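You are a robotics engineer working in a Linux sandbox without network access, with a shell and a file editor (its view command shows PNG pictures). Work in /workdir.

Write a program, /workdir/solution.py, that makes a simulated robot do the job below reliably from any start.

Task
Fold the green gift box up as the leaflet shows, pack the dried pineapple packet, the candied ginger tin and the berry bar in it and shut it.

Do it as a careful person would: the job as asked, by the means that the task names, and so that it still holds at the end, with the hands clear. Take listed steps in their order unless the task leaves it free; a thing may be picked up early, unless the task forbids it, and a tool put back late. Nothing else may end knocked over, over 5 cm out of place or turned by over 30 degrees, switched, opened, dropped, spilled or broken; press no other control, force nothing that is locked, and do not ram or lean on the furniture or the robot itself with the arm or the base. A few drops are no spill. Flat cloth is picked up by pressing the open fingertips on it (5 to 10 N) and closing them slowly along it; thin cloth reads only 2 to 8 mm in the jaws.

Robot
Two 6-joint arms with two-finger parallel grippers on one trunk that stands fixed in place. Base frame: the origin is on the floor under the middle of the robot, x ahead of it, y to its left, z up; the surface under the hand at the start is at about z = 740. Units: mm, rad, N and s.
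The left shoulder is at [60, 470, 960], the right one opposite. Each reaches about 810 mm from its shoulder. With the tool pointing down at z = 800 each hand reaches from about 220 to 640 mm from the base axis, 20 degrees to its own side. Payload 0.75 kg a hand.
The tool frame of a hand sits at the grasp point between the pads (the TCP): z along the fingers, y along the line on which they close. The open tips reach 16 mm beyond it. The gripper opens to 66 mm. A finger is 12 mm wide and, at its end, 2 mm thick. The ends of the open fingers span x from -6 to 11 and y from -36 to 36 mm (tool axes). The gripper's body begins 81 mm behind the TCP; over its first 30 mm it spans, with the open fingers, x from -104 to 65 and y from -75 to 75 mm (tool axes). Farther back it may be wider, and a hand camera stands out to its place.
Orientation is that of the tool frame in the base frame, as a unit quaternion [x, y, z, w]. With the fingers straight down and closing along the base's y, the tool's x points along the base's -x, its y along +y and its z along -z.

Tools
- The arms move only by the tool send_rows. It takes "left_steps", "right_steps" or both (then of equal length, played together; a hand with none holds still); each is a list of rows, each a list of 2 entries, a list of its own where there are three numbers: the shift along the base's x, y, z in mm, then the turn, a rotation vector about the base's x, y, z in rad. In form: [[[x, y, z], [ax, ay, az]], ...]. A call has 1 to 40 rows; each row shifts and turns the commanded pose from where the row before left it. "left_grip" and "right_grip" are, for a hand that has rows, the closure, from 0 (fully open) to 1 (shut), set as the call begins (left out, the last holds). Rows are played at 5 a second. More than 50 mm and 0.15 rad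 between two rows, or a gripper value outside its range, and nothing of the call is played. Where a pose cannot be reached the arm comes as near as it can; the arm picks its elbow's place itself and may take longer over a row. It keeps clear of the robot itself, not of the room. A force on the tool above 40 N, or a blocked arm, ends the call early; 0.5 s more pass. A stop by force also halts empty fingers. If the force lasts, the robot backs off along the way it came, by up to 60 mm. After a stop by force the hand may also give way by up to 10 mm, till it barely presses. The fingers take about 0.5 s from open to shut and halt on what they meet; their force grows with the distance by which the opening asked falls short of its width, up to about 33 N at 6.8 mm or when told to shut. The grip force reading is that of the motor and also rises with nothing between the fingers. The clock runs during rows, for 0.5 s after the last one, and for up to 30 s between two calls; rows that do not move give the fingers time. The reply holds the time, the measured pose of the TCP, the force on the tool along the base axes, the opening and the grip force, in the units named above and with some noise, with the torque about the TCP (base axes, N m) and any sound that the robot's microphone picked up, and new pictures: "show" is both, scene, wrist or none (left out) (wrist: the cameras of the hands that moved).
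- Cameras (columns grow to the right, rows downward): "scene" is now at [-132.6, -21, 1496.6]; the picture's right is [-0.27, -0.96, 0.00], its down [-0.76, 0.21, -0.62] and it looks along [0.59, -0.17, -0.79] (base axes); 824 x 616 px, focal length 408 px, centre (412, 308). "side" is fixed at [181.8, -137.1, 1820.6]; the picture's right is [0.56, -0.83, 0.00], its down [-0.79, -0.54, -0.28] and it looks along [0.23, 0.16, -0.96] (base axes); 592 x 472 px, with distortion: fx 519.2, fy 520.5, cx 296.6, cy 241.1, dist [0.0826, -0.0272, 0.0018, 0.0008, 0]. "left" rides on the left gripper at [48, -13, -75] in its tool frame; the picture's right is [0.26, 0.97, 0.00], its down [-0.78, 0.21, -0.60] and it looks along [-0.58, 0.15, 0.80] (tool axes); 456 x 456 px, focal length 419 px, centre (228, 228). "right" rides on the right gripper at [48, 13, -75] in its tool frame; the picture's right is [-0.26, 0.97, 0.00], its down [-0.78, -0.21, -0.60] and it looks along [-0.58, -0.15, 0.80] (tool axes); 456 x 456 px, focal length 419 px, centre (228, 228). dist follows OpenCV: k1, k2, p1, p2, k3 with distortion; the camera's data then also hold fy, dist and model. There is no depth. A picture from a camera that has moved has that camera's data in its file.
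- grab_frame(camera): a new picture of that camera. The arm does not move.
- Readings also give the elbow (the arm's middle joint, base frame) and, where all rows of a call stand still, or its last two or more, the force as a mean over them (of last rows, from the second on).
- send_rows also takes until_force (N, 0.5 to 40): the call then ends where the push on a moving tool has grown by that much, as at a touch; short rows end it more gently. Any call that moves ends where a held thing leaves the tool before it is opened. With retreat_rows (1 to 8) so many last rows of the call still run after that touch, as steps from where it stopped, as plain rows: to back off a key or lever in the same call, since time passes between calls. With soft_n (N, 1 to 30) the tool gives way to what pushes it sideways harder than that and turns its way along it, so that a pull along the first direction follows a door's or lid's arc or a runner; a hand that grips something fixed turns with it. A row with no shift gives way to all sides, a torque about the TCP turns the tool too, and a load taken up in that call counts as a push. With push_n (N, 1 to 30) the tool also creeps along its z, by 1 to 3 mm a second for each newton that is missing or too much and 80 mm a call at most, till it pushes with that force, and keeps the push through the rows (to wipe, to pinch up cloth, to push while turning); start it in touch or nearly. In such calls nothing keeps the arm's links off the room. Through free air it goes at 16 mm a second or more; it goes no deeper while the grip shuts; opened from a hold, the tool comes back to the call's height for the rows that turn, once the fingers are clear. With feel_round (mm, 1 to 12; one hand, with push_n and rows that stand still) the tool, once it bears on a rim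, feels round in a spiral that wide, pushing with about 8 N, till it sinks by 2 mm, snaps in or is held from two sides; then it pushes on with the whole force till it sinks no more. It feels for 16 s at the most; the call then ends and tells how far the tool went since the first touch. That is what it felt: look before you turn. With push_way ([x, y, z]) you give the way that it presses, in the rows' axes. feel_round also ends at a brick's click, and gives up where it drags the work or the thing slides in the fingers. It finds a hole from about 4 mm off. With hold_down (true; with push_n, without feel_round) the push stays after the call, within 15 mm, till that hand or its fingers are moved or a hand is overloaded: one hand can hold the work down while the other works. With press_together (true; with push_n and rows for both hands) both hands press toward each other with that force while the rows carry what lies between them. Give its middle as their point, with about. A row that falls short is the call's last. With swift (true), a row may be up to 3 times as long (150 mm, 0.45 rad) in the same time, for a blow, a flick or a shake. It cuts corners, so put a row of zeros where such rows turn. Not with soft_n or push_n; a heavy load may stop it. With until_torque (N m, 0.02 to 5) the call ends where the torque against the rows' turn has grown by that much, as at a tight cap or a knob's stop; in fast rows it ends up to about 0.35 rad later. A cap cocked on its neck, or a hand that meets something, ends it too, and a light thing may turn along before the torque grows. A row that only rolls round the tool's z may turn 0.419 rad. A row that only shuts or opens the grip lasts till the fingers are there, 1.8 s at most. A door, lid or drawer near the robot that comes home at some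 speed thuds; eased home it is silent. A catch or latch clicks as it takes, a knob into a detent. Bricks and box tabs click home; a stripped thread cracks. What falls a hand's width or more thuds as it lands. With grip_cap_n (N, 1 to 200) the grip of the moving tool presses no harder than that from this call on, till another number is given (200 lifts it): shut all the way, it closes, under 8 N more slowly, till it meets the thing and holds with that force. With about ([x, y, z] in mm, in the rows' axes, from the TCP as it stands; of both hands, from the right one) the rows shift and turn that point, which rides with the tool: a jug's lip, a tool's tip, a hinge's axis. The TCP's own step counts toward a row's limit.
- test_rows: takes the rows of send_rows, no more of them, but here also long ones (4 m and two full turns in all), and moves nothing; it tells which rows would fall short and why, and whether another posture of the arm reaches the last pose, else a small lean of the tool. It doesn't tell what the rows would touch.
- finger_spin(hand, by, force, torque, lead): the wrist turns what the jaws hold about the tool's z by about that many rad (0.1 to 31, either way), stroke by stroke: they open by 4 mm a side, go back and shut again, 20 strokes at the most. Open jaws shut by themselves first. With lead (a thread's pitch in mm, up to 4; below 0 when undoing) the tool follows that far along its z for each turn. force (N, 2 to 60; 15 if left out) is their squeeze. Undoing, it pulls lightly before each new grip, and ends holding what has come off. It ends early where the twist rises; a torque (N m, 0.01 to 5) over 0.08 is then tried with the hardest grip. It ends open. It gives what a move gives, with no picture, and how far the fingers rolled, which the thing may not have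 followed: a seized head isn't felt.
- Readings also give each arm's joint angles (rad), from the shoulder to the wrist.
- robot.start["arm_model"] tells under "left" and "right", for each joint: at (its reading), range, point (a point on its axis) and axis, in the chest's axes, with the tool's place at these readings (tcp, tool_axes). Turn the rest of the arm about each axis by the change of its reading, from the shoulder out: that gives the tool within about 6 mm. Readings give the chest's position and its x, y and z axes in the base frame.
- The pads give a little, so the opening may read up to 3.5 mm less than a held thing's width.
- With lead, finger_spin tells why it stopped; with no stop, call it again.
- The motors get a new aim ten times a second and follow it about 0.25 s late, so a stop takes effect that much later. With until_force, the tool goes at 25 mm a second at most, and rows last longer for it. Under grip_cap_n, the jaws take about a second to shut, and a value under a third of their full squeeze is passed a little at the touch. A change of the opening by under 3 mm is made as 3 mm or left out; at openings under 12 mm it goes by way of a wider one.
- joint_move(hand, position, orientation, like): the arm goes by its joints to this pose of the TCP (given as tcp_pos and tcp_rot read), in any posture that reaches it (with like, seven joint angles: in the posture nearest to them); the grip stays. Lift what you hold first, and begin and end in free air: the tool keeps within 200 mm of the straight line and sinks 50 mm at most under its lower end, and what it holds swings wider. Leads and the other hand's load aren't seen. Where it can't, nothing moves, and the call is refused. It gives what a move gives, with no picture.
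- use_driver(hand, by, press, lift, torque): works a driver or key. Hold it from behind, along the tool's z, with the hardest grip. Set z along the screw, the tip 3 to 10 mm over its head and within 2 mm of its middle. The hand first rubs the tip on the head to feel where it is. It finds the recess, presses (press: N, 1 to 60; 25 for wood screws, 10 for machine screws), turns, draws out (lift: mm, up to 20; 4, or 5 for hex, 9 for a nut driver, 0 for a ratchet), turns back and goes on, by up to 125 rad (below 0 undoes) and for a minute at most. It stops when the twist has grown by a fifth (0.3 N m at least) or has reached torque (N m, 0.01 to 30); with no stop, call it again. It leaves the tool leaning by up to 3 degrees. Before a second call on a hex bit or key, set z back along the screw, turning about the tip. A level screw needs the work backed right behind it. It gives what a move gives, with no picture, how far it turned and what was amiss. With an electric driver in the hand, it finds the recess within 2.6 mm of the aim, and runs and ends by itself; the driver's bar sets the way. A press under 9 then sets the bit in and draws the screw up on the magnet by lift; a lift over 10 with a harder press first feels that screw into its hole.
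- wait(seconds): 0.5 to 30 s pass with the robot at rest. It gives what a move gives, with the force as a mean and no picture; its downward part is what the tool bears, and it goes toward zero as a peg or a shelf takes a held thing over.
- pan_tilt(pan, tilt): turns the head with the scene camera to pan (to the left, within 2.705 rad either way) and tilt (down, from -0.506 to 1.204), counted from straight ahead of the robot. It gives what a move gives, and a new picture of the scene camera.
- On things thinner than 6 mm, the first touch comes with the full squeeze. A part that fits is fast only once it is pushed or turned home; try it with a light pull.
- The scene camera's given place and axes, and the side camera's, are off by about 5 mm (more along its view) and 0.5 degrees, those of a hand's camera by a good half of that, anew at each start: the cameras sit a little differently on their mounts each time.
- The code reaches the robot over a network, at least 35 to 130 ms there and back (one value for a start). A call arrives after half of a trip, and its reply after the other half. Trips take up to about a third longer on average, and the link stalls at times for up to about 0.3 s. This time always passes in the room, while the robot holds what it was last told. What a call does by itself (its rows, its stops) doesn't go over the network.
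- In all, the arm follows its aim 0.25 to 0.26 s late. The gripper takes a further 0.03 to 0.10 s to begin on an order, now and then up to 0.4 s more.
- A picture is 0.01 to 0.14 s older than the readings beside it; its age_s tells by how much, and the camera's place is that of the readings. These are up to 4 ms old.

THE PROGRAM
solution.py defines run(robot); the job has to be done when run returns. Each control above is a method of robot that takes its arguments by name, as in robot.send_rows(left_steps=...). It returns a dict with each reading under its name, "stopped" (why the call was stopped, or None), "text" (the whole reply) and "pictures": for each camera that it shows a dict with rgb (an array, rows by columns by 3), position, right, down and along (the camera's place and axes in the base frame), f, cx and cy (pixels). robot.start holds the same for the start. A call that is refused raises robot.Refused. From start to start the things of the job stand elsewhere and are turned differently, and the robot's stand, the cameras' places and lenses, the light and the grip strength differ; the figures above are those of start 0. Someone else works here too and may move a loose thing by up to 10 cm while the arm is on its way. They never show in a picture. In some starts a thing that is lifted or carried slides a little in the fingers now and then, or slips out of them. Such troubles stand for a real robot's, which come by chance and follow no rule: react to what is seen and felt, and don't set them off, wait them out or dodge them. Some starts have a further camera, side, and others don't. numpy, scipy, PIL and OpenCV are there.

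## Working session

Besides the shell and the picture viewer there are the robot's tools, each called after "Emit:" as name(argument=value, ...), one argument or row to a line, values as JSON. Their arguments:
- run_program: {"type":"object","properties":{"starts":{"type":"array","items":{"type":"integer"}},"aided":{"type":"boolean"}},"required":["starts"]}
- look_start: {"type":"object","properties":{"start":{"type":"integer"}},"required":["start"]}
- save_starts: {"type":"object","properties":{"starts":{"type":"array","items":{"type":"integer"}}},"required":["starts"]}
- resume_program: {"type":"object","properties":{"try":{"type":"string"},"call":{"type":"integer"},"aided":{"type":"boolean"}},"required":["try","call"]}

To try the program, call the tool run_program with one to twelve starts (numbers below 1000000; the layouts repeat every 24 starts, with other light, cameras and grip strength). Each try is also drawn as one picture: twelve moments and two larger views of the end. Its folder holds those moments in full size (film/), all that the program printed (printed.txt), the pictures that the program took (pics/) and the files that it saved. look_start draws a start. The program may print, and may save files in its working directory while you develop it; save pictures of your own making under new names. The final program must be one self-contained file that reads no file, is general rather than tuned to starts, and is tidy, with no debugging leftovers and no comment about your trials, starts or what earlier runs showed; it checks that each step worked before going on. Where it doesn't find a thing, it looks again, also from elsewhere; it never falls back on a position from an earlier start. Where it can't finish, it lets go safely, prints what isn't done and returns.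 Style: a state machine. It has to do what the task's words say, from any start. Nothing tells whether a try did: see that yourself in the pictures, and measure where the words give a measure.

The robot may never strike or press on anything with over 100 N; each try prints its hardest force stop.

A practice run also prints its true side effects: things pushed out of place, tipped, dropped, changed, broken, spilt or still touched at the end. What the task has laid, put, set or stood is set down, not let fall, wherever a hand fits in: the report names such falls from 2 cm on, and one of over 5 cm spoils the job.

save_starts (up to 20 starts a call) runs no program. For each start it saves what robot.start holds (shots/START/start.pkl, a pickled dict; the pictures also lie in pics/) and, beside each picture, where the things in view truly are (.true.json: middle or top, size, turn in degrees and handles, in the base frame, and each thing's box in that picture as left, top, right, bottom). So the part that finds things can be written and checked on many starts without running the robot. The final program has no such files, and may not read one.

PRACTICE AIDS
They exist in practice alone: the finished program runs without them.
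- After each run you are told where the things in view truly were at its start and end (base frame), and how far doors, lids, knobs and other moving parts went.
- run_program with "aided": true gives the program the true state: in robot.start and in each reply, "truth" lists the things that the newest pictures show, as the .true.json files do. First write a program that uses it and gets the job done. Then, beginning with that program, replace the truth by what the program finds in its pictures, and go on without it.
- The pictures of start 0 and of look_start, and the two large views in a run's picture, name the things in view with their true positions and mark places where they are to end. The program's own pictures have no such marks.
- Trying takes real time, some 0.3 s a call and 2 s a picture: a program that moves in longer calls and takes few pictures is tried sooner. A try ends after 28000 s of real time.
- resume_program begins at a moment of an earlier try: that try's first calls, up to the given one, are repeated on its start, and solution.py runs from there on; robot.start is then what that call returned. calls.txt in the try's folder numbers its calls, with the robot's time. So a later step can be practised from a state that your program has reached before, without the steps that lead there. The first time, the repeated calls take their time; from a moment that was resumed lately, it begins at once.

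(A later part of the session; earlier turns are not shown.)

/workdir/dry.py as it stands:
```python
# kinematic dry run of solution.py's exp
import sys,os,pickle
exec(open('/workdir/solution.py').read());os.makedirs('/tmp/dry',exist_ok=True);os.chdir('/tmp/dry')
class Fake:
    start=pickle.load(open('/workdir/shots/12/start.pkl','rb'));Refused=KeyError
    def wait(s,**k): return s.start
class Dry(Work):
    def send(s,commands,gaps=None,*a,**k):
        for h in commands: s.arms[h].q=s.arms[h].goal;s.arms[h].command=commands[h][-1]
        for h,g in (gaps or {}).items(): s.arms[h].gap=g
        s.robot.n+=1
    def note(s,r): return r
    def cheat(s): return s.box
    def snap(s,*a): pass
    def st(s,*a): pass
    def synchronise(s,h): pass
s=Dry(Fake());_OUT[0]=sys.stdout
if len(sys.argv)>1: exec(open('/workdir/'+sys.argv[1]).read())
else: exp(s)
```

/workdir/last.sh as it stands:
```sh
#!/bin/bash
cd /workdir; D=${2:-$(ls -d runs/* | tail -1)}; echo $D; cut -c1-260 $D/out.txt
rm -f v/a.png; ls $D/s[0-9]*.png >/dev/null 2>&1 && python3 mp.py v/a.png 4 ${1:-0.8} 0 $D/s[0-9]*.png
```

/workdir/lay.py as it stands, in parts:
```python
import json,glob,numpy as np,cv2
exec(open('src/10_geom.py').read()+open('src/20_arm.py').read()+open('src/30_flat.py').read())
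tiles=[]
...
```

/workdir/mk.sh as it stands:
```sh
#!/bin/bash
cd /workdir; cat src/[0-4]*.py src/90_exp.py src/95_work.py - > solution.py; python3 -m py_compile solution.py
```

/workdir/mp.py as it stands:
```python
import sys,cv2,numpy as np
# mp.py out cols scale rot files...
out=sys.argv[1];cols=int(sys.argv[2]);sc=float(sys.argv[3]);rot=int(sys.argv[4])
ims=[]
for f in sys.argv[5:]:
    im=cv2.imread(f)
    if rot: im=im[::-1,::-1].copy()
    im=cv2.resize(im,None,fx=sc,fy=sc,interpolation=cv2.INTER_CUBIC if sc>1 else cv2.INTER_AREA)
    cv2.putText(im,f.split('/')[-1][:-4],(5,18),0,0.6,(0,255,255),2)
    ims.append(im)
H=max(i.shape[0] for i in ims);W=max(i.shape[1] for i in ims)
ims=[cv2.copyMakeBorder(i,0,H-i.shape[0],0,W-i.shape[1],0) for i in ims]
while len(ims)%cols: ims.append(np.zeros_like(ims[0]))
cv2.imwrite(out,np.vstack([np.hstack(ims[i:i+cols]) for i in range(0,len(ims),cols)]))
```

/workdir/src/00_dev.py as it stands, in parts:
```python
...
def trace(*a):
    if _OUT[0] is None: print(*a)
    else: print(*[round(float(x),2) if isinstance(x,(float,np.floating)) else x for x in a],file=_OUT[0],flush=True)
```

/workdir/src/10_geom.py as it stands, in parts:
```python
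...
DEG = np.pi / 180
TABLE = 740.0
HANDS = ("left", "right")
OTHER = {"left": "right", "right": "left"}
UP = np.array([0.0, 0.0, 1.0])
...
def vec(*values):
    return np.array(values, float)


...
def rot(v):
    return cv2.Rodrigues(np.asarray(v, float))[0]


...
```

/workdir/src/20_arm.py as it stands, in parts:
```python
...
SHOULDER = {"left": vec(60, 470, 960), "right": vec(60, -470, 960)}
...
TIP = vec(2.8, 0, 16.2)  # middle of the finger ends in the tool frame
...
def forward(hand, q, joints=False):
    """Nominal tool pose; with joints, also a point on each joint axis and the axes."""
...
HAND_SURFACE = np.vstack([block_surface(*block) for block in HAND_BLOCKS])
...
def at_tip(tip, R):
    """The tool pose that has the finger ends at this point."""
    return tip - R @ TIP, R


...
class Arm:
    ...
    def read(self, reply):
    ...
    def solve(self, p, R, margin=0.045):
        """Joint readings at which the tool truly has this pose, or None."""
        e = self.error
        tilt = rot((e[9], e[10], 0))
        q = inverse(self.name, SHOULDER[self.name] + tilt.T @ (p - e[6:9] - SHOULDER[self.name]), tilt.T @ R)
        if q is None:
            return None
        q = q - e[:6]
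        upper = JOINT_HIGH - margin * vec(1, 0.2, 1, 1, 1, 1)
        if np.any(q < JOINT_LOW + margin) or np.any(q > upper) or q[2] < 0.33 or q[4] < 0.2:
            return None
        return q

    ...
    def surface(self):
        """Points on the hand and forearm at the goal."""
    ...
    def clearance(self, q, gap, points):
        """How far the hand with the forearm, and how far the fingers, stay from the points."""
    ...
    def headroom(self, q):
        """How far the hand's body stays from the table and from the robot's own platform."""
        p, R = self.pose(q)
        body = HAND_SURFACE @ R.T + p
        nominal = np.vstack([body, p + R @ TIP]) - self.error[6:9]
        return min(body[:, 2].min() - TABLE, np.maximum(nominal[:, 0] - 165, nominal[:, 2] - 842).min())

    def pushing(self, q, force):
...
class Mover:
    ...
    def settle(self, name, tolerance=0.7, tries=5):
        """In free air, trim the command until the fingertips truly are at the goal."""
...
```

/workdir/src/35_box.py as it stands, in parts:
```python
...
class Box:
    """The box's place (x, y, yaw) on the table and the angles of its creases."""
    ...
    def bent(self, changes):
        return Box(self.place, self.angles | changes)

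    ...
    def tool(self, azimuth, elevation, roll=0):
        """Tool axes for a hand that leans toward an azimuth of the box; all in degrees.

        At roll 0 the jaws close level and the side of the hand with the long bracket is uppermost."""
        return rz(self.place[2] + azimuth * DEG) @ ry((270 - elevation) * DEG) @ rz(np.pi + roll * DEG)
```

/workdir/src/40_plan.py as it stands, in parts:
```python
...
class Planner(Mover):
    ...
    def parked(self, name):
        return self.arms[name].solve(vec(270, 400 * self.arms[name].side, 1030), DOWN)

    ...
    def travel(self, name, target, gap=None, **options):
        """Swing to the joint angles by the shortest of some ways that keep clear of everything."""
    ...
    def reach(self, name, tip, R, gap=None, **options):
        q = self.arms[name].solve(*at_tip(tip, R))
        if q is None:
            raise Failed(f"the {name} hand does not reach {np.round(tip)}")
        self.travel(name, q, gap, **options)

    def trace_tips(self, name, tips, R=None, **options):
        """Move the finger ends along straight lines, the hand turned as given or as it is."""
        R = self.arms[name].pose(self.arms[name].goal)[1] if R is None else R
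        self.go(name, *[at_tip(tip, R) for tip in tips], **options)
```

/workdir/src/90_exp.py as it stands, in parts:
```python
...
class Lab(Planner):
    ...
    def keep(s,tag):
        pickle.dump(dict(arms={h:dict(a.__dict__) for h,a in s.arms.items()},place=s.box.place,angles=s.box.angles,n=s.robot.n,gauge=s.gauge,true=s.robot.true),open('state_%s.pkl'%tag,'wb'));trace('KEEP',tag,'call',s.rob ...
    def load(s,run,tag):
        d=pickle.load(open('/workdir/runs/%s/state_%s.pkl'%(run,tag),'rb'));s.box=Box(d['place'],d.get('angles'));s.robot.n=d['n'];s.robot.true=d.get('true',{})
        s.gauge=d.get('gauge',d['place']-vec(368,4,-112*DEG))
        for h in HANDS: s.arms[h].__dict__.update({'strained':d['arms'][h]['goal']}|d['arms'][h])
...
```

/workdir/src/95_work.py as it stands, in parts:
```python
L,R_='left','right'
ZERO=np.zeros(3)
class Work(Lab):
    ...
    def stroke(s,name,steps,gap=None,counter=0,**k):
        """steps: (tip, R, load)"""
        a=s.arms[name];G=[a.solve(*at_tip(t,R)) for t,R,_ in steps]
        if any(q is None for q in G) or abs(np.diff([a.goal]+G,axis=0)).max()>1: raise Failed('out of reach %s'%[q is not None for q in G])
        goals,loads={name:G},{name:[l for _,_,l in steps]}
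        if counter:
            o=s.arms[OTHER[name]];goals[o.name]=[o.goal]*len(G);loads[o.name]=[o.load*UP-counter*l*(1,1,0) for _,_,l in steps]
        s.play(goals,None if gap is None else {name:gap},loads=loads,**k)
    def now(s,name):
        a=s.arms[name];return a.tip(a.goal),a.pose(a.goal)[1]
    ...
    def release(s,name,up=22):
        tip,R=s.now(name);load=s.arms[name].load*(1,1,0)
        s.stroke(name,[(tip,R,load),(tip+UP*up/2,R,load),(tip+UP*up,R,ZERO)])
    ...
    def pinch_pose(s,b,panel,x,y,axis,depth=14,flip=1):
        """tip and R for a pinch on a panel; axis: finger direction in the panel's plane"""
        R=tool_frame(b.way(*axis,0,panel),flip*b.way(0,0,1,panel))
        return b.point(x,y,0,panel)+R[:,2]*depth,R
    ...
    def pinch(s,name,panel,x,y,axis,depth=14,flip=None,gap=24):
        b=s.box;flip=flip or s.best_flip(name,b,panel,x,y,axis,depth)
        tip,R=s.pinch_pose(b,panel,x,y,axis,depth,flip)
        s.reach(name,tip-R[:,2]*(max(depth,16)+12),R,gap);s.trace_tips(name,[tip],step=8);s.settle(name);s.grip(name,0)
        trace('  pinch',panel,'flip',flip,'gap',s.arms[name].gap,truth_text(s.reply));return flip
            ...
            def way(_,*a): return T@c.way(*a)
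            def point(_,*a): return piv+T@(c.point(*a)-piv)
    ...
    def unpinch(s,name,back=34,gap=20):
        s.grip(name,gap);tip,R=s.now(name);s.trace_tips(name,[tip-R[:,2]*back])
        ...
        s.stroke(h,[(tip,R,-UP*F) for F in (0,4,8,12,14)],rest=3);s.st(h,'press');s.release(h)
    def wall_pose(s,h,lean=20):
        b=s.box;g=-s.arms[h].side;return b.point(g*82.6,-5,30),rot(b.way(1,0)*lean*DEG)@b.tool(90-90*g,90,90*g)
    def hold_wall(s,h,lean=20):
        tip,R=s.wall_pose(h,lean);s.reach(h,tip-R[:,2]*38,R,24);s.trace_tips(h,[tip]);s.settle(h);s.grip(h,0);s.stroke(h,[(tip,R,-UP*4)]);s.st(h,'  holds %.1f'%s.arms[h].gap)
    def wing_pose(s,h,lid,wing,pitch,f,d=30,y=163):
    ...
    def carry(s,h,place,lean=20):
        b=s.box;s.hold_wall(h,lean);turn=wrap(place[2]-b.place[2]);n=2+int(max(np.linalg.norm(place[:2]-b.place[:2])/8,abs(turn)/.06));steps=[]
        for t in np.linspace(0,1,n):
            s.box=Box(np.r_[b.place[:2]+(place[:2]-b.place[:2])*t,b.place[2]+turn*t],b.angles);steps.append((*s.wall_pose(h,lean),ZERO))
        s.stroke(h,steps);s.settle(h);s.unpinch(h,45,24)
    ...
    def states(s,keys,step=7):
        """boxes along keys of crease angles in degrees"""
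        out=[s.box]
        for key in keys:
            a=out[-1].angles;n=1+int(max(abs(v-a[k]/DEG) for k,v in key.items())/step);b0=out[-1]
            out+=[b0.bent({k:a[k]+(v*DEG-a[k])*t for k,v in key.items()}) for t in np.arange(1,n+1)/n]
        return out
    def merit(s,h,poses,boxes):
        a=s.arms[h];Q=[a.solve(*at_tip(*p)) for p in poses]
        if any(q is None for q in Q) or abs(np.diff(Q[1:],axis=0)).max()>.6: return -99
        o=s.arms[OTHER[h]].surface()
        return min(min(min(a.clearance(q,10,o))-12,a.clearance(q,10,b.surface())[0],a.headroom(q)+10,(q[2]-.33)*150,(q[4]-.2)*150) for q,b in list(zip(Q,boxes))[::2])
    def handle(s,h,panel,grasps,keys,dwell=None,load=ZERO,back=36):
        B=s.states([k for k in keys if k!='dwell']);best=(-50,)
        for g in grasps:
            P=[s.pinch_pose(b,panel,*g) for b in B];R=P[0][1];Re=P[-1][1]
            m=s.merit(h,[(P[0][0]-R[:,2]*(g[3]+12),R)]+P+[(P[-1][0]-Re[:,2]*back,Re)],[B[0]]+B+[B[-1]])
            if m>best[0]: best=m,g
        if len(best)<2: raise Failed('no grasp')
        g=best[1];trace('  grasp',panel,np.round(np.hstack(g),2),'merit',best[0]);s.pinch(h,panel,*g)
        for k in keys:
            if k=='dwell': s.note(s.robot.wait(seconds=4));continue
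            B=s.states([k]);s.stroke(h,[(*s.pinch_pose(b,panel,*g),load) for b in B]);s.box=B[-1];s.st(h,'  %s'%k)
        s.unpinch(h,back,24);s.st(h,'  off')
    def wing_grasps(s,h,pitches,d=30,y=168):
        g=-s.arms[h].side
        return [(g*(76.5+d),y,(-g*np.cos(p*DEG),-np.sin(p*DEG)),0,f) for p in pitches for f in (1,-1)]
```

View /workdir/v/a.png

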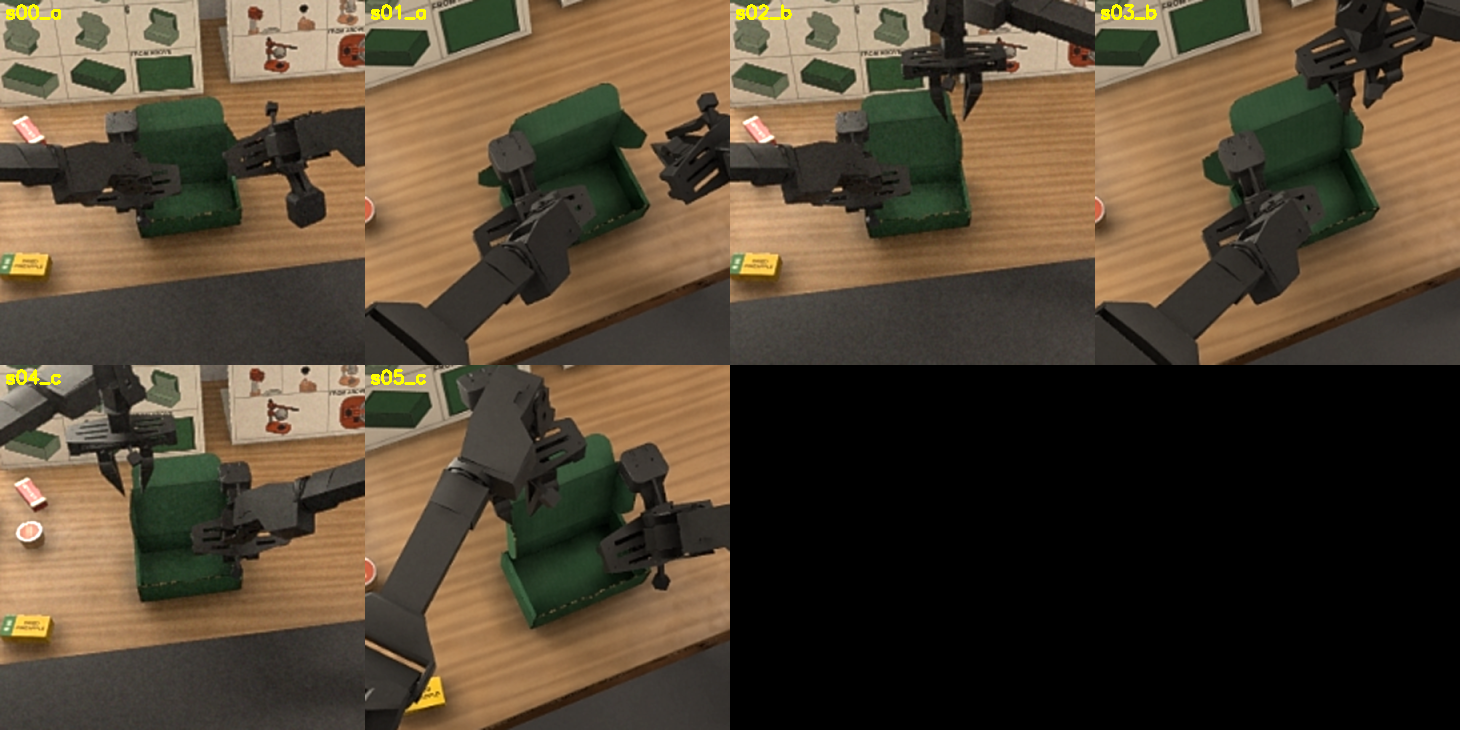

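```bash
cd /workdir && python3 - <<'E'
import re
p='src/95_work.py';t=open(p).read()
t=t.replace("""        g=best[1];trace('  grasp',panel,np.round(np.hstack(g),2),'merit',best[0])""","""        o=s.arms[OTHER[h]];trace('  holder clear',np.min([o.clearance(o.goal,0,b.surface(['lid','tuck','left wing','right wing'])) for b in B],0))
        g=best[1];trace('  grasp',panel,np.round(np.hstack(g),2),'merit',best[0])""")
t+='''    def hold_front(s,h,lean=40,x=45,flip=None):
        g=-s.arms[h].side;axis=(-g*np.sin(lean*DEG),np.cos(lean*DEG));f=s.pinch(h,'front',g*(x+14*np.sin(lean*DEG)),-101,axis,18,flip)
        s.stroke(h,[(*s.now(h),-UP*4)])
    def hold_roof(s,h,y=-30,F=12):
        g=-s.arms[h].side;R=s.box.tool(90-90*g,50,90*g);R=s.box.tool(-90+65*g,50,0);tip=s.box.point(g*83,y,51.5)
        s.reach(h,tip+UP*12-R[:,2]*12,R,0);s.trace_tips(h,[tip+UP*5]);s.settle(h);s.stroke(h,[(tip,R,-UP*F*f) for f in (0,.3,.6,1)],rest=2);s.st(h,'  roof')
    def close(s,h,d=22,az=-90,top=118,F=3):
        g=-s.arms[h].side
        def at(b,off=0,f=0):
            phi=(b.angles['lid']+b.angles['tuck'])/DEG;R=b.tool(-90+g*25,np.interp(phi,(80,185),(75,40)),0)
            return b.point(0,200.7+d,-2-off,'tuck'),R,f*b.way(0,0,1,'tuck')
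        s.reach(h,*at(s.box,16)[:2],0);s.stroke(h,[at(s.box,8)]);s.settle(h);s.stroke(h,[at(s.box,3),at(s.box)])
        for k,f in (({'lid':25,'tuck':100},F*.6),({'lid':50,'tuck':top},F),({'lid':62,'tuck':top},F),({'lid':72,'tuck':top},F)):
            B=s.states([k],5);s.stroke(h,[at(b,0,f) for b in B[1:]]);s.box=B[-1];s.st(h,'  %s'%k)
        s.snap('c');tip,R,_=at(s.box);s.stroke(h,[(tip-R[:,2]*t,R,ZERO) for t in (0,5,10,20,35)]);s.st(h,'  off')
    def press_lid(s,h,F=8):
        b=s.box;R=b.tool(-90-s.arms[h].side*45,75,0);B=s.states([{'lid':91}],4);at=lambda b,off:b.point(0,185,-2-off,'lid')
        s.reach(h,at(b,25),R,0);s.stroke(h,[(at(b,10),R,ZERO)]+[(at(c,0),R,-UP*F*k/len(B)) for k,c in enumerate(B)],rest=3);s.st(h,'  pressed');s.note(s.robot.wait(seconds=4));s.release(h,40);s.st(h,'  off')
'''
open(p,'w').write(t)
E
./mk.sh <<'E'
def exp(s):
    s.load('063_start12','tray');b=s.cheat()
    s.hold_front(L)
    s.handle(R_,'right wing',s.wing_grasps(R_,(25,30,35),y=163),[{'lid':-50,'right wing':80},{'lid':15},{'lid':-5,'right wing':75}]);s.cheat();s.keep('lidup')
    s.handle(R_,'right wing',s.wing_grasps(R_,(50,60,70,80,90),d=28,y=172),[{'lid':0},{'right wing':158},'dwell',{'right wing':92}]);s.cheat();s.keep('rw')
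    s.unpinch(L,45,24);s.travel(L,s.parked(L));s.travel(R_,s.parked(R_));s.cheat();s.hold_front(R_)
    s.handle(L,'left wing',s.wing_grasps(L,(50,60,70,80,90),d=28,y=172),[{'lid':0},{'left wing':158},'dwell',{'left wing':92}]);s.cheat();s.keep('lw')
    s.handle(L,'tuck',[(-x,245,(a,-1),18,f) for x in (20,35) for a in (0,.3,.6) for f in (1,-1)],[{'lid':-70,'tuck':100},{'lid':-70,'tuck':135},'dwell',{'lid':-40,'tuck':90},{'lid':-5,'tuck':75}]);s.cheat();s.snap('a');s.keep('tuck')
    s.unpinch(R_,45,24);s.cheat();s.travel(L,s.parked(L));s.hold_roof(R_);s.close(L);s.cheat();s.snap('d');s.press_lid(L);s.release(R_)
    for h in HANDS: s.travel(h,s.parked(h))
    s.cheat();s.snap('e')
E
python3 dry.py 2>&1 | grep -v pinch
```

```text
  holder clear [ 1.72 21.93]
  grasp right wing [106.5  163.    -0.82  -0.57   0.    -1.  ] merit 40.78
KEEP lidup call 347
  holder clear [24.26 36.44]
  grasp right wing [104.5 172.   -0.   -1.    0.    1. ] merit 21.2
KEEP rw call 356
  holder clear [12.37 12.45]
  grasp left wing [-104.5  172.     0.    -1.     0.    -1. ] merit 21.2
KEEP lw call 373
  holder clear [12.37 12.45]
  grasp tuck [-35.  245.    0.3  -1.   18.   -1. ] merit 3.98
   NEAR 377 left {'box': 0}
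KEEP tuck call 383
   NEAR 396 left {'fixed': 11}
   NEAR 397 left {'fixed': 3}
   NEAR 398 left {'fixed': 11}
   NEAR 399 left {'hands': 8}
   NEAR 401 left {'hands': 7}
Traceback (most recent call last):
  File "/workdir/dry.py", line 19, in <module>
    else: exp(s)
          ~~~^^^
  File "<string>", line 1118, in exp
  File "<string>", line 908, in release
  File "<string>", line 895, in stroke
Failed: out of reach [True, True, False]
```

```bash
cd /workdir && cat > t4.py <<'E'
s.load('063_start12','tray');b0=s.box
for cx in (370,400):
  b0=Box((cx,-10,-90*DEG),b0.angles)
  S={L:[b0.bent({'lid':l*DEG,'right wing':w*DEG}) for l,w in ((15,80),(0,150))],R_:[b0.bent({'lid':l*DEG,'right wing':83*DEG,'left wing':w*DEG,'tuck':t*DEG}) for l,w,t in ((0,150,0),(0,83,0),(-5,83,75))]}
  for h in HANDS:
    g=-s.arms[h].side;a=s.arms[h]
    for lean in (30,40,50,60):
      out=[]
      for f in (1,-1):
        axis=(-g*np.sin(lean*DEG),np.cos(lean*DEG));q=a.solve(*at_tip(*s.pinch_pose(b0,'front',g*(45+14*np.sin(lean*DEG)),-101,axis,18,f)))
        out.append(None if q is None else np.r_[np.min([a.clearance(q,0,b.surface(['lid','tuck','left wing','right wing',h+' top'])) for b in S[h]],0),a.headroom(q),q[4]*57].astype(int))
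      print(cx,h,lean,out)
E
python3 dry.py t4.py
```

```text
370 left 30 [array([ 0, 12, 67, 24]), array([ 0,  8, 66, 23])]
370 left 40 [array([ 0,  8, 66, 22]), array([ 1,  3, 42, 22])]
370 left 50 [array([ 1,  3, 52, 29]), array([ 3, -1, 20, 29])]
370 left 60 [array([ 3, -1, 35, 40]), array([ 8, -5, -1, 41])]
370 right 30 [array([ 0,  8, 66, 24]), array([ 0,  8, 77, 24])]
370 right 40 [array([ 6,  3, 42, 26]), array([ 0,  7, 69, 25])]
370 right 50 [array([20, -1, 20, 34]), array([10,  3, 52, 34])]
370 right 60 [array([30, -5, -1, 46]), array([25, -1, 35, 46])]
400 left 30 [array([ 0, 12, 85, 27]), array([ 0,  8, 66, 27])]
400 left 40 [array([ 0,  8, 69, 25]), array([ 1,  3, 42, 25])]
400 left 50 [array([ 1,  3, 52, 30]), array([ 3, -1, 20, 30])]
400 left 60 [array([ 3, -1, 35, 40]), array([ 8, -5, -1, 41])]
400 right 30 [array([ 0,  8, 66, 27]), array([ 0,  8, 85, 28])]
400 right 40 [array([ 6,  3, 42, 28]), array([ 0,  7, 69, 28])]
400 right 50 [array([20, -1, 20, 35]), array([10,  3, 52, 35])]
400 right 60 [array([30, -5, -1, 46]), array([25, -1, 35, 45])]
```

```bash
cd /workdir && python3 - <<'E'
p='src/95_work.py';t=open(p).read()
t=t.replace("""    def wall_pose(s,h,lean=20):
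        b=s.box;g=-s.arms[h].side;return b.point(g*82.6,-5,30),rot(b.way(1,0)*lean*DEG)@b.tool(90-90*g,90,90*g)
    def hold_wall(s,h,lean=20):
        tip,R=s.wall_pose(h,lean)""","""    def wall_pose(s,h,lean=20,y=-5,flip=1):
        b=s.box;g=-s.arms[h].side;return b.point(g*82.6,y,31),rot(b.way(1,0)*lean*DEG)@b.tool(90-90*g,90,90*g*flip)
    def hold_wall(s,h,*a):
        tip,R=s.wall_pose(h,*a)""")
open(p,'w').write(t)
E
./mk.sh </dev/null; cat > t4.py <<'E'
s.load('063_start12','tray');b0=s.box
for cx in (370,400):
  b0=Box((cx,-10,-90*DEG),b0.angles);s.box=b0
  S={L:[b0.bent({'lid':l*DEG,'right wing':w*DEG}) for l,w in ((15,80),(0,150))],R_:[b0.bent({'lid':l*DEG,'right wing':83*DEG,'left wing':w*DEG,'tuck':t*DEG}) for l,w,t in ((0,150,0),(0,83,0),(-5,83,75))]}
  for h in HANDS:
    g=-s.arms[h].side;a=s.arms[h]
    for lean in (20,30,40,50):
      out=[]
      for f in (1,-1):
        q=a.solve(*at_tip(*s.wall_pose(h,lean,-12,f)))
        out.append(None if q is None else np.r_[np.min([a.clearance(q,5,b.surface(['lid','tuck','left wing','right wing','front'])) for b in S[h]],0),a.headroom(q),q[4:]*57].astype(int))
      print(cx,h,lean,out)
E
python3 dry.py t4.py
```

```text
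370 left 20 [array([  0,  17,  77,  43, -75]), array([ 10,  13,  29,  43, 102])]
370 left 30 [array([  0,  10,  62,  41, -92]), array([28,  6, 14, 41, 85])]
370 left 40 [array([   8,    3,   48,   43, -109]), array([47, -1,  5, 43, 68])]
370 left 50 [array([  32,   -3,   29,   49, -123]), array([55, -6,  0, 49, 54])]
370 right 20 [array([ 0, 16, 87, 37, 77]), array([   6,   13,   40,   37, -100])]
370 right 30 [array([ 0, 10, 72, 36, 98]), array([ 19,   6,  25,  35, -79])]
370 right 40 [array([ 14,   3,  55,  39, 118]), array([ 35,  -1,  15,  39, -59])]
370 right 50 [array([ 36,  -3,  32,  46, 134]), array([ 52,  -6,  10,  46, -43])]
400 left 20 [array([  0,  17,  98,  44, -70]), array([ 10,  13,  59,  44, 107])]
400 left 30 [array([  0,  10,  82,  41, -87]), array([28,  6, 44, 41, 90])]
400 left 40 [array([   8,    3,   63,   42, -105]), array([47, -1, 35, 42, 72])]
400 left 50 [array([  32,   -3,   41,   47, -120]), array([55, -6, 12, 47, 57])]
400 right 20 [array([ 0, 16, 98, 38, 72]), array([   6,   13,   70,   38, -105])]
400 right 30 [array([ 0, 10, 82, 35, 93]), array([ 19,   6,  55,  35, -84])]
400 right 40 [array([ 14,   3,  63,  37, 114]), array([ 35,  -1,  37,  37, -63])]
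400 right 50 [array([ 36,  -3,  44,  44, 131]), array([ 52,  -6,  12,  44, -45])]
```

```bash
cd /workdir && python3 - <<'E'
p='src/95_work.py';t=open(p).read()
t=t.replace("R=b.tool(-90+g*25,np.interp(phi,(80,185),(75,40)),0)","R=b.tool(-90+g*35,np.interp(phi,(80,185),(75,48)),0)")
t=t.replace("R=s.box.tool(90-90*g,50,90*g);R=s.box.tool(-90+65*g,50,0)","R=s.box.tool(-90+90*g,50,0)")
open(p,'w').write(t)
E
./mk.sh <<'E'
def exp(s):
    s.load('063_start12','tray');b=s.cheat()
    s.hold_wall(L,35,-2,-1)
    s.handle(R_,'right wing',s.wing_grasps(R_,(25,30,35),y=163),[{'lid':-50,'right wing':80},{'lid':10},{'lid':-5,'right wing':75}]);s.cheat();s.keep('lidup')
    s.handle(R_,'right wing',s.wing_grasps(R_,(50,60,70,80,90),d=28,y=172),[{'lid':0},{'right wing':158},'dwell',{'right wing':92}]);s.cheat();s.keep('rw')
    s.unpinch(L,45,24);s.travel(L,s.parked(L));s.travel(R_,s.parked(R_));s.cheat();s.hold_wall(R_,35,-2,-1)
    s.handle(L,'left wing',s.wing_grasps(L,(50,60,70,80,90),d=28,y=172),[{'lid':0},{'left wing':158},'dwell',{'left wing':92}]);s.cheat();s.keep('lw')
    s.handle(L,'tuck',[(-x,245,(a,-1),18,f) for x in (20,35) for a in (0,.3,.6) for f in (1,-1)],[{'lid':-70,'tuck':100},{'lid':-70,'tuck':130},'dwell',{'lid':-40,'tuck':90},{'lid':-15,'tuck':75}]);s.cheat();s.snap('a');s.keep('tuck')
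    s.unpinch(R_,45,24);s.cheat();s.travel(L,s.parked(L));s.hold_roof(R_);s.close(L);s.cheat();s.snap('d');s.release(R_);s.travel(R_,s.parked(R_));s.press_lid(L)
    for h in HANDS: s.travel(h,s.parked(h))
    s.cheat();s.snap('e')
E
python3 dry.py 2>&1 | grep -v pinch
```

```text
   NEAR 336 left {'fixed': 7}
   NEAR 337 left {'fixed': 7}
  holder clear [37.62 50.78]
  grasp right wing [106.5  163.    -0.82  -0.57   0.     1.  ] merit 22.3
KEEP lidup call 347
  holder clear [54.68 50.78]
  grasp right wing [104.5 172.   -0.   -1.    0.    1. ] merit 21.2
KEEP rw call 356
   NEAR 358 left {'fixed': 6}
  holder clear [18.94 29.15]
  grasp left wing [-104.5  172.     0.    -1.     0.    -1. ] merit 21.2
KEEP lw call 373
  holder clear [18.94 29.15]
  grasp tuck [-35.  245.    0.3  -1.   18.   -1. ] merit -0.69
   NEAR 377 left {'box': 0}
   NEAR 378 left {'hands': 10}
   NEAR 380 left {'hands': 10}
KEEP tuck call 383
```

```bash
cd /workdir && sed -i "s/{'lid':-70,'tuck':100},{'lid':-70,'tuck':130},'dwell',{'lid':-40,'tuck':90},{'lid':-15,'tuck':75}/{'lid':-80,'tuck':100},{'lid':-80,'tuck':125},'dwell',{'lid':-45,'tuck':85},{'lid':-20,'tuck':70}/; s/for x in (20,35) for a in (0,.3,.6)/for x in (35,45) for a in (.2,.3,.45)/" solution.py && python3 dry.py 2>&1 | grep -A3 'grasp tuck'
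```

```text
  grasp tuck [-45.  245.    0.3  -1.   18.   -1. ] merit 25.07
  pinch tuck flip -1 gap 0 
   NEAR 377 left {'box': 0}
KEEP tuck call 383
```

Emit:
resume_program(
  try="063_start12",
  call=335,
  aided=true,
)

```text
start 12: the program ran to its end; ended at 740 s after 7 calls; force stops 0; side effects: none; picture: runs/066_start12/film.png
truly, at the start (base frame, mm): green gift box middle [368.0, 4.0, 741.0], turned -112.0 degrees; dried pineapple packet middle [271.0, 241.0, 753.0], turned 171.0 degrees; green gift box inside top [371.0, 3.0, 742.0], turned -112.0 degrees; candied ginger tin middle [461.0, 250.0, 753.0], turned 5.0 degrees; berry bar middle [565.0, 259.0, 750.0], turned 122.0 degrees; lamp post middle [531.0, 348.0, 835.0], turned -90.0 degrees; lamp post middle [531.0, 402.0, 835.0], turned -90.0 degrees; green gift box right outer wall middle [326.0, -99.0, 741.0], turned to -0.0 degrees (shut 90.0, open 0.0); kale marker middle [415.0, 375.0, 775.0], turned -90.0 degrees; basil marker middle [465.0, 375.0, 775.0], turned -90.0 degrees; green gift box right wall top middle [316.0, -124.0, 741.0], turned to -0.0 degrees (shut 90.0, open 0.0); green gift box back wall middle [438.0, -24.0, 741.0], turned to -0.0 degrees (shut 90.0, open 0.0); green gift box right back ear middle [398.0, -121.0, 741.0], turned to 0.0 degrees (shut 90.0, open 0.0); green gift box front wall middle [297.0, 32.0, 741.0], turned to 0.0 degrees (shut 90.0, open 0.0); green gift box right front ear middle [259.0, -66.0, 741.0], turned to -0.0 degrees (shut 90.0, open 0.0); chard marker middle [365.0, 375.0, 775.0], turned -90.0 degrees
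truly, at the end (base frame, mm): green gift box middle [364.0, -22.0, 741.0], turned -89.0 degrees; dried pineapple packet middle [271.0, 241.0, 753.0], turned 171.0 degrees; green gift box inside top [368.0, -22.0, 742.0], turned -89.0 degrees; candied ginger tin middle [461.0, 250.0, 753.0], turned 5.0 degrees; berry bar middle [565.0, 259.0, 750.0], turned 122.0 degrees; green gift box left wall top middle [363.0, 61.0, 791.0], turned to 94.4 degrees (shut 90.0, open 0.0); green gift box left outer wall middle [363.0, 64.0, 766.0], turned to 89.5 degrees (shut 90.0, open 0.0); green gift box front wall middle [313.0, -23.0, 766.0], turned to 90.6 degrees (shut 90.0, open 0.0); green gift box back wall middle [415.0, -22.0, 766.0], turned to 90.4 degrees (shut 90.0, open 0.0); green gift box left lid wing middle [465.0, 75.0, 797.0], turned to -1.2 degrees (shut 90.0, open 0.0); green gift box lid middle [464.0, -21.0, 797.0], turned to -83.2 degrees (shut 90.0, open 0.0); green gift box right wall top middle [365.0, -106.0, 791.0], turned to 90.3 degrees (shut 90.0, open 0.0); green gift box right inner wall middle [365.0, -103.0, 767.0], turned to 88.9 degrees (shut 90.0, open 0.0); green gift box right outer wall middle [365.0, -109.0, 766.0], turned to 89.5 degrees (shut 90.0, open 0.0); green gift box right lid wing middle [465.0, -107.0, 814.0], turned to 63.1 degrees (shut 90.0, open 0.0); green gift box tuck flap middle [535.0, -21.0, 806.0], turned to 0.1 degrees (shut 90.0, open 0.0)
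truly, parts that move: green gift box right outer wall turns from 90 (shut) to 0 (open) degrees: -0 at the start, -0 to 89.5 on the way, 89.5 at the end; green gift box right wall top turns from 90 (shut) to 0 (open) degrees: -0 at the start, -0 to 90.3 on the way, 90.3 at the end; green gift box back wall turns from 90 (shut) to 0 (open) degrees: -0 at the start, -0 to 90.4 on the way, 90.4 at the end; green gift box right back ear turns from 90 (shut) to 0 (open) degrees: 0 at the start, 0 to 0 on the way, 0 at the end; green gift box front wall turns from 90 (shut) to 0 (open) degrees: 0 at the start, 0 to 90.6 on the way, 90.6 at the end; green gift box right front ear turns from 90 (shut) to 0 (open) degrees: -0 at the start, -0 to -0 on the way, -0 at the end; green gift box left wall top turns from 90 (shut) to 0 (open) degrees: 94.4 at the start, 94.4 to 94.4 on the way, 94.4 at the end; green gift box left inner wall turns from 90 (shut) to 0 (open) degrees: 84.7 at the start, 84.7 to 84.7 on the way, 84.7 at the end
```

```bash
cd /workdir && ./last.sh | sed 's/ [lr][FB]E=[0-9]*//g; s/ [lr][OTI]=[0-9]*//g'
```

```text
runs/066_start12
CHEAT [369.77 -11.79] -89 F=91 B=90 Lid=-83 rW=63
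   NEAR 338 left {'fixed': 7}
   NEAR 339 left {'fixed': 7}
   TEXT 339 left hand out of reach, approached as far as the arm can: row 1 (row 1: the arm would meet the robot's body; short by 18.0 mm and 0.0 rad)
FAIL Stopped('a move fell short: out of reach') [('exp', 1112), ('hold_wall', 1052), ('trace_tips', 789), ('go', 374), ('play', 826), ('play', 348), ('send', 371)]
```

```bash
cd /workdir && python3 - <<'E'
p='src/20_arm.py';t=open(p).read()
t=t.replace("""        nominal = np.vstack([body, p + R @ TIP]) - self.error[6:9]
        return min(body[:, 2].min() - TABLE, np.maximum(nominal[:, 0] - 165, nominal[:, 2] - 842).min())""","""        nominal = np.vstack([body, p + R @ TIP]) - self.error[6:9]
        beside = np.maximum(nominal[:, 0] - 165, nominal[:, 2] - 842) - 22 * np.r_[HAND_SURFACE[:, 0] < -60, 0]
        return min(body[:, 2].min() - TABLE, beside.min())""")
open(p,'w').write(t)
E
./mk.sh <<'E'
def exp(s):
    s.load('063_start12','tray');b=s.cheat();s.carry(L,vec(395,-5,-90*DEG));s.travel(L,s.parked(L));s.cheat()
    s.hold_wall(L,33,0,-1)
    s.handle(R_,'right wing',s.wing_grasps(R_,(20,25,30,35),y=163),[{'lid':-50,'right wing':80},{'lid':10},{'lid':-5,'right wing':75}]);s.cheat();s.keep('lidup')
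    s.handle(R_,'right wing',s.wing_grasps(R_,(50,60,70,80,90),d=28,y=172),[{'lid':0},{'right wing':158},'dwell',{'right wing':92}]);s.cheat();s.keep('rw')
    s.unpinch(L,45,24);s.travel(L,s.parked(L));s.travel(R_,s.parked(R_));s.cheat();s.hold_wall(R_,33,0,-1)
    s.handle(L,'left wing',s.wing_grasps(L,(50,60,70,80,90),d=28,y=172),[{'lid':0},{'left wing':158},'dwell',{'left wing':92}]);s.cheat();s.keep('lw')
    s.handle(L,'tuck',[(-x,245,(a,-1),18,f) for x in (35,45) for a in (.2,.3,.45) for f in (1,-1)],[{'lid':-80,'tuck':100},{'lid':-80,'tuck':125},'dwell',{'lid':-45,'tuck':85},{'lid':-20,'tuck':70}]);s.cheat();s.snap('a');s.keep('tuck')
    s.unpinch(R_,45,24);s.cheat();s.travel(L,s.parked(L));s.hold_roof(R_);s.close(L);s.cheat();s.snap('d');s.release(R_);s.travel(R_,s.parked(R_));s.press_lid(L)
    for h in HANDS: s.travel(h,s.parked(h))
    s.cheat();s.snap('e')
E
python3 dry.py 2>&1 | grep -v pinch
```

```text
   NEAR 344 left {'fixed': 6}
  holder clear [31.78 48.99]
  grasp right wing [106.5  163.    -0.87  -0.5    0.    -1.  ] merit 20.94
KEEP lidup call 355
  holder clear [48.74 48.99]
  grasp right wing [104.5 172.   -0.   -1.    0.   -1. ] merit 21.2
KEEP rw call 364
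   NEAR 366 left {'fixed': 7}
  holder clear [15.17 25.45]
  grasp left wing [-104.5  172.     0.    -1.     0.    -1. ] merit 21.2
KEEP lw call 381
  holder clear [15.17 25.45]
  grasp tuck [-45.  245.    0.3  -1.   18.   -1. ] merit 20.92
   NEAR 385 left {'box': 0}
KEEP tuck call 391
```

Emit:
resume_program(
  try="063_start12",
  call=335,
  aided=true,
)

```text
start 12: the program ran to its end; ended at 779 s after 28 calls; force stops 0; side effects: giftbox left side is still touched; giftbox left inner is still touched; picture: runs/067_start12/film.png
truly, at the start (base frame, mm): green gift box middle [368.0, 4.0, 741.0], turned -112.0 degrees; dried pineapple packet middle [271.0, 241.0, 753.0], turned 171.0 degrees; green gift box inside top [371.0, 3.0, 742.0], turned -112.0 degrees; candied ginger tin middle [461.0, 250.0, 753.0], turned 5.0 degrees; berry bar middle [565.0, 259.0, 750.0], turned 122.0 degrees; lamp post middle [531.0, 348.0, 835.0], turned -90.0 degrees; lamp post middle [531.0, 402.0, 835.0], turned -90.0 degrees; green gift box right outer wall middle [326.0, -99.0, 741.0], turned to -0.0 degrees (shut 90.0, open 0.0); kale marker middle [415.0, 375.0, 775.0], turned -90.0 degrees; basil marker middle [465.0, 375.0, 775.0], turned -90.0 degrees; green gift box right wall top middle [316.0, -124.0, 741.0], turned to -0.0 degrees (shut 90.0, open 0.0); green gift box back wall middle [438.0, -24.0, 741.0], turned to -0.0 degrees (shut 90.0, open 0.0); green gift box right back ear middle [398.0, -121.0, 741.0], turned to 0.0 degrees (shut 90.0, open 0.0); green gift box front wall middle [297.0, 32.0, 741.0], turned to 0.0 degrees (shut 90.0, open 0.0); green gift box right front ear middle [259.0, -66.0, 741.0], turned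 to -0.0 degrees (shut 90.0, open 0.0); chard marker middle [365.0, 375.0, 775.0], turned -90.0 degrees
truly, at the end (base frame, mm): green gift box middle [390.0, -16.0, 741.0], turned -89.0 degrees; dried pineapple packet middle [271.0, 241.0, 753.0], turned 171.0 degrees; green gift box inside top [394.0, -16.0, 742.0], turned -89.0 degrees; candied ginger tin middle [461.0, 250.0, 753.0], turned 5.0 degrees; berry bar middle [565.0, 259.0, 750.0], turned 122.0 degrees; green gift box left wall top middle [388.0, 68.0, 791.0], turned to 93.7 degrees (shut 90.0, open 0.0); green gift box left inner wall middle [388.0, 65.0, 766.0], turned to 86.8 degrees (shut 90.0, open 0.0); green gift box left outer wall middle [388.0, 70.0, 766.0], turned to 89.5 degrees (shut 90.0, open 0.0); green gift box front wall middle [339.0, -17.0, 766.0], turned to 90.5 degrees (shut 90.0, open 0.0); green gift box right lid wing middle [492.0, -100.0, 814.0], turned to 63.0 degrees (shut 90.0, open 0.0); green gift box back wall middle [441.0, -15.0, 766.0], turned to 90.3 degrees (shut 90.0, open 0.0); green gift box left lid wing middle [490.0, 82.0, 797.0], turned to -1.2 degrees (shut 90.0, open 0.0); green gift box lid middle [490.0, -14.0, 797.0], turned to -83.2 degrees (shut 90.0, open 0.0); green gift box right inner wall middle [391.0, -97.0, 767.0], turned to 88.9 degrees (shut 90.0, open 0.0); green gift box tuck flap middle [561.0, -13.0, 806.0], turned to 0.1 degrees (shut 90.0, open 0.0); green gift box right wall top middle [392.0, -100.0, 792.0], turned to 90.3 degrees (shut 90.0, open 0.0)
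truly, parts that move: green gift box right outer wall turns from 90 (shut) to 0 (open) degrees: -0 at the start, -0 to 89.5 on the way, 89.5 at the end; green gift box right wall top turns from 90 (shut) to 0 (open) degrees: -0 at the start, -0 to 90.3 on the way, 90.3 at the end; green gift box back wall turns from 90 (shut) to 0 (open) degrees: -0 at the start, -0 to 90.4 on the way, 90.3 at the end; green gift box right back ear turns from 90 (shut) to 0 (open) degrees: 0 at the start, 0 to 0 on the way, 0 at the end; green gift box front wall turns from 90 (shut) to 0 (open) degrees: 0 at the start, 0 to 90.6 on the way, 90.5 at the end; green gift box right front ear turns from 90 (shut) to 0 (open) degrees: -0 at the start, -0 to -0 on the way, -0 at the end; green gift box left wall top turns from 90 (shut) to 0 (open) degrees: 94.4 at the start, 93.2 to 94.7 on the way, 93.7 at the end; green gift box left inner wall turns from 90 (shut) to 0 (open) degrees: 84.7 at the start, 84.7 to 87.2 on the way, 86.8 at the end
```

```bash
cd /workdir && ./last.sh | sed 's/ [lr][FB]E=[0-9]*//g; s/ [lr][OTI]=[0-9]*//g'
```

```text
runs/067_start12
CHEAT [369.77 -11.79] -89 F=91 B=90 Lid=-83 rW=63
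  holds 5.6 l [-82.6  -5.   31.8] is [-82.6  -4.7  31.9] F [ 3.  1. 12.] n 343 B=90 F=91 Lid=-83 ~364,-24,741/-89/0
CHEAT [394.77  -4.79] -89 F=91 B=90 Lid=-83 rW=63
   NEAR 355 left {'fixed': 4}
  holds 5.6 l [-82.6   0.   31.7] is [-82.4   0.7  31.4] F [-1.  1. 10.] n 359 B=90 F=90 Lid=-83 ~389,-16,741/-89/0
  holder clear [32.04 49.08]
  grasp right wing [106.5  163.    -0.87  -0.5    0.    -1.  ] merit 20.96
   TEXT 360 right hand out of reach, approached as far as the arm can: row 31 (row 31: the arm is stretched; short by 13.0 mm and 0.105 rad)
FAIL Stopped('a move fell short: out of reach') [('exp', 1114), ('handle', 1085), ('pinch', 986), ('reach', 785), ('travel', 778), ('play', 827), ('play', 349), ('send', 372)]
```

```bash
cd /workdir && cat > t4.py <<'E'
d=pickle.load(open('/workdir/runs/067_start12/shots.pkl','rb'))
for e in d['log'][-4:]: print(np.round(e['right'][0]/DEG,1),np.round(e['right'][1]/DEG,1))
s.load('063_start12','tray');s.box=Box((394.77,-4.79,-89*DEG),s.box.angles);a=s.arms[R_]
tip,R=s.pinch_pose(s.box,'right wing',106.5,163,(-.87,-.5),0,-1)
for t in (0,28):
    q=a.solve(*at_tip(tip-R[:,2]*t,R));print(q/DEG,np.linalg.norm(forward(R_,q,True)[2][4]-SHOULDER[R_]),a.error[:6]/DEG)
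E
python3 dry.py t4.py; python3 - <<'E'
import pickle
s=pickle.load(open('/workdir/shots/12/start.pkl','rb'))
print([ (j['range']) for j in s['arm_model']['right']['joints']] if isinstance(s['arm_model']['right'],dict) and 'joints' in s['arm_model']['right'] else s['arm_model']['right'])
E
```

```text
[ 15.5 -27.1 122.5   0.9  84.8  13.9] [ 15.9 -26.5 121.1   1.6  85.3  14.5]
[ 15.5 -27.1 122.5   0.9  84.8  13.9] [ 15.9 -26.5 121.1   1.6  85.3  14.5]
[  26.8   68.3   20.3   32.   101.9 -160.2] [  25.7   67.6   11.3   29.2  110.4 -133.8]
[  25.7   67.6   11.3   29.2  110.4 -133.8] [  25.7   67.1   13.9   29.   109.3 -135.1]
[  28.45   64.56   30.84   32.52   94.81 -162.72] 596.999052748378 [-0.47  0.04 -0.37 -0.54  0.92  1.  ]
{'at': [0.97494, 0.63024, 0.0, 0.76096, 0.00035, 1.76784, 0.9704], 'range': [[-3.05433, 3.05433], [-1.81514, 1.22173], [0.0, 0.0], [0.03491, 3.10669], [-3.05433, 3.05433], [-1.8326, 2.19911], [-3.05433, 3.05433]], 'point': [[60.0, -470.0, -48.1], [60.0, -470.0, 0.0], [60.0, -470.0, 0.0], [186.2, -283.8, 207.3], [296.7, -120.9, 243.0], [351.9, -39.5, 260.8], [350.8, -41.0, 156.1]], 'axis': [[0.0, 0.0, 1.0], [-0.8277, 0.5612, 0.0], [0.0, 0.0, 0.0], [-0.8277, 0.5612, 0.0], [0.5522, 0.8144, 0.1785], [-0.8277, 0.5611, 0.0003], [-0.0101, -0.0145, -0.9998]], 'slides': [False, False, False, False, False, False, False], 'tcp': [349.9, -42.4, 61.1], 'tool_axes': [[-0.9999, -0.0038, 0.0094], [-0.004, 0.9999, -0.0144], [-0.0093, -0.0145, -0.9999]]}Traceback (most recent call last):
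  File "/workdir/dry.py", line 18, in <module>
    if len(sys.argv)>1: exec(open('/workdir/'+sys.argv[1]).read())
                        ~~~~^^^^^^^^^^^^^^^^^^^^^^^^^^^^^^^^^^^^^^
  File "<string>", line 6, in <module>
TypeError: unsupported operand type(s) for /: 'NoneType' and 'float'
```

```bash
cd /workdir && sed -i 's/or q\[2\] < 0.33 or/or q[2] < 0.5 or/' src/20_arm.py && sed -i 's/(q\[2\]-.33)\*150/(q[2]-.5)*100/; s/P\[0\]\[0\]-R\[:,2\]\*(g\[3\]+12)/P[0][0]-R[:,2]*(max(g[3],16)+12)/' src/95_work.py && cat >> src/95_work.py <<'E'
    def raise_lid(s,upto=15):
        h=R_;B=s.states([{'lid':upto}],8)
        def at(b,off=0,x=60,f=0):
            t=b.angles['lid']/DEG;R=b.tool(np.interp(t,(-80,0),(0,-5)),np.interp(t,(-80,0),(22,28)),0)
            return b.point(x,170,-np.interp(t,(-80,-40,0),(19,17,8))-off,'lid'),R,f*b.way(0,0,1,'lid')
        s.reach(h,*at(B[0],6,100)[:2],0);s.stroke(h,[at(B[0],6,80),at(B[0],6)]+[at(b,f=1.5) for b in B[:6]]);s.st(h,'  half')
        s.stroke(h,[at(b,f=1.5) for b in B[6:]],rest=4);s.st(h,'  up');s.box=B[-1];B=s.states([{'lid':-15}],8)
        s.stroke(h,[at(b) for b in B[1:]]+[at(B[-1],5,80),at(B[-1],5,105)]);s.st(h,'  off');s.box=s.box.bent({'lid':0})
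E
./mk.sh <<'E'
def exp(s):
    s.load('063_start12','tray');b=s.cheat();s.carry(L,vec(395,-5,-90*DEG));s.travel(L,s.parked(L));s.cheat()
    s.hold_wall(L,30,0,-1);s.raise_lid();s.cheat();s.keep('lidup')
    s.handle(R_,'right wing',s.wing_grasps(R_,(50,60,70,80,90),d=28,y=172),[{'lid':0},{'right wing':158},'dwell',{'right wing':92}]);s.cheat();s.keep('rw')
    s.unpinch(L,45,24);s.travel(L,s.parked(L));s.travel(R_,s.parked(R_));s.cheat();s.hold_wall(R_,33,0,-1)
    s.handle(L,'left wing',s.wing_grasps(L,(50,60,70,80,90),d=28,y=172),[{'lid':0},{'left wing':158},'dwell',{'left wing':92}]);s.cheat();s.keep('lw')
    s.handle(L,'tuck',[(-x,245,(a,-1),18,f) for x in (35,45) for a in (.2,.3,.45) for f in (1,-1)],[{'lid':-80,'tuck':100},{'lid':-80,'tuck':125},'dwell',{'lid':-45,'tuck':85},{'lid':-20,'tuck':70}]);s.cheat();s.snap('a');s.keep('tuck')
    s.unpinch(R_,45,24);s.cheat();s.travel(L,s.parked(L));s.hold_roof(R_);s.close(L);s.cheat();s.snap('d');s.release(R_);s.travel(R_,s.parked(R_));s.press_lid(L)
    for h in HANDS: s.travel(h,s.parked(h))
    s.cheat();s.snap('e')
E
python3 dry.py 2>&1 | grep -v pinch
```

```text
KEEP lidup call 351
  holder clear [42.83 48.93]
  grasp right wing [104.5 172.   -0.   -1.    0.    1. ] merit 21.2
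KEEP rw call 360
  holder clear [15.17 25.45]
  grasp left wing [-104.5  172.     0.    -1.     0.    -1. ] merit 21.2
KEEP lw call 377
  holder clear [15.17 25.45]
  grasp tuck [-45.  245.    0.3  -1.   18.   -1. ] merit 20.92
   NEAR 381 left {'box': 0}
KEEP tuck call 387
Traceback (most recent call last):
  File "/workdir/dry.py", line 19, in <module>
    else: exp(s)
          ~~~^^^
  File "<string>", line 1126, in exp
  File "<string>", line 1104, in close
  File "<string>", line 784, in reach
Failed: the left hand does not reach [473.  -5. 913.]
```

```bash
cd /workdir && sed -i 's/R=b.tool(-90+g\*35,np.interp(phi,(80,185),(75,48)),0)/R=b.tool(-90+g*np.interp(phi,(50,185),(50,25)),np.interp(phi,(50,100,185),(70,70,45)),0)/' src/95_work.py solution.py && python3 dry.py 2>&1 | grep -v pinch | tail -5
```

```text
KEEP lw call 377
  holder clear [15.17 25.45]
  grasp tuck [-45.  245.    0.3  -1.   18.   -1. ] merit 20.92
   NEAR 381 left {'box': 0}
KEEP tuck call 387
```

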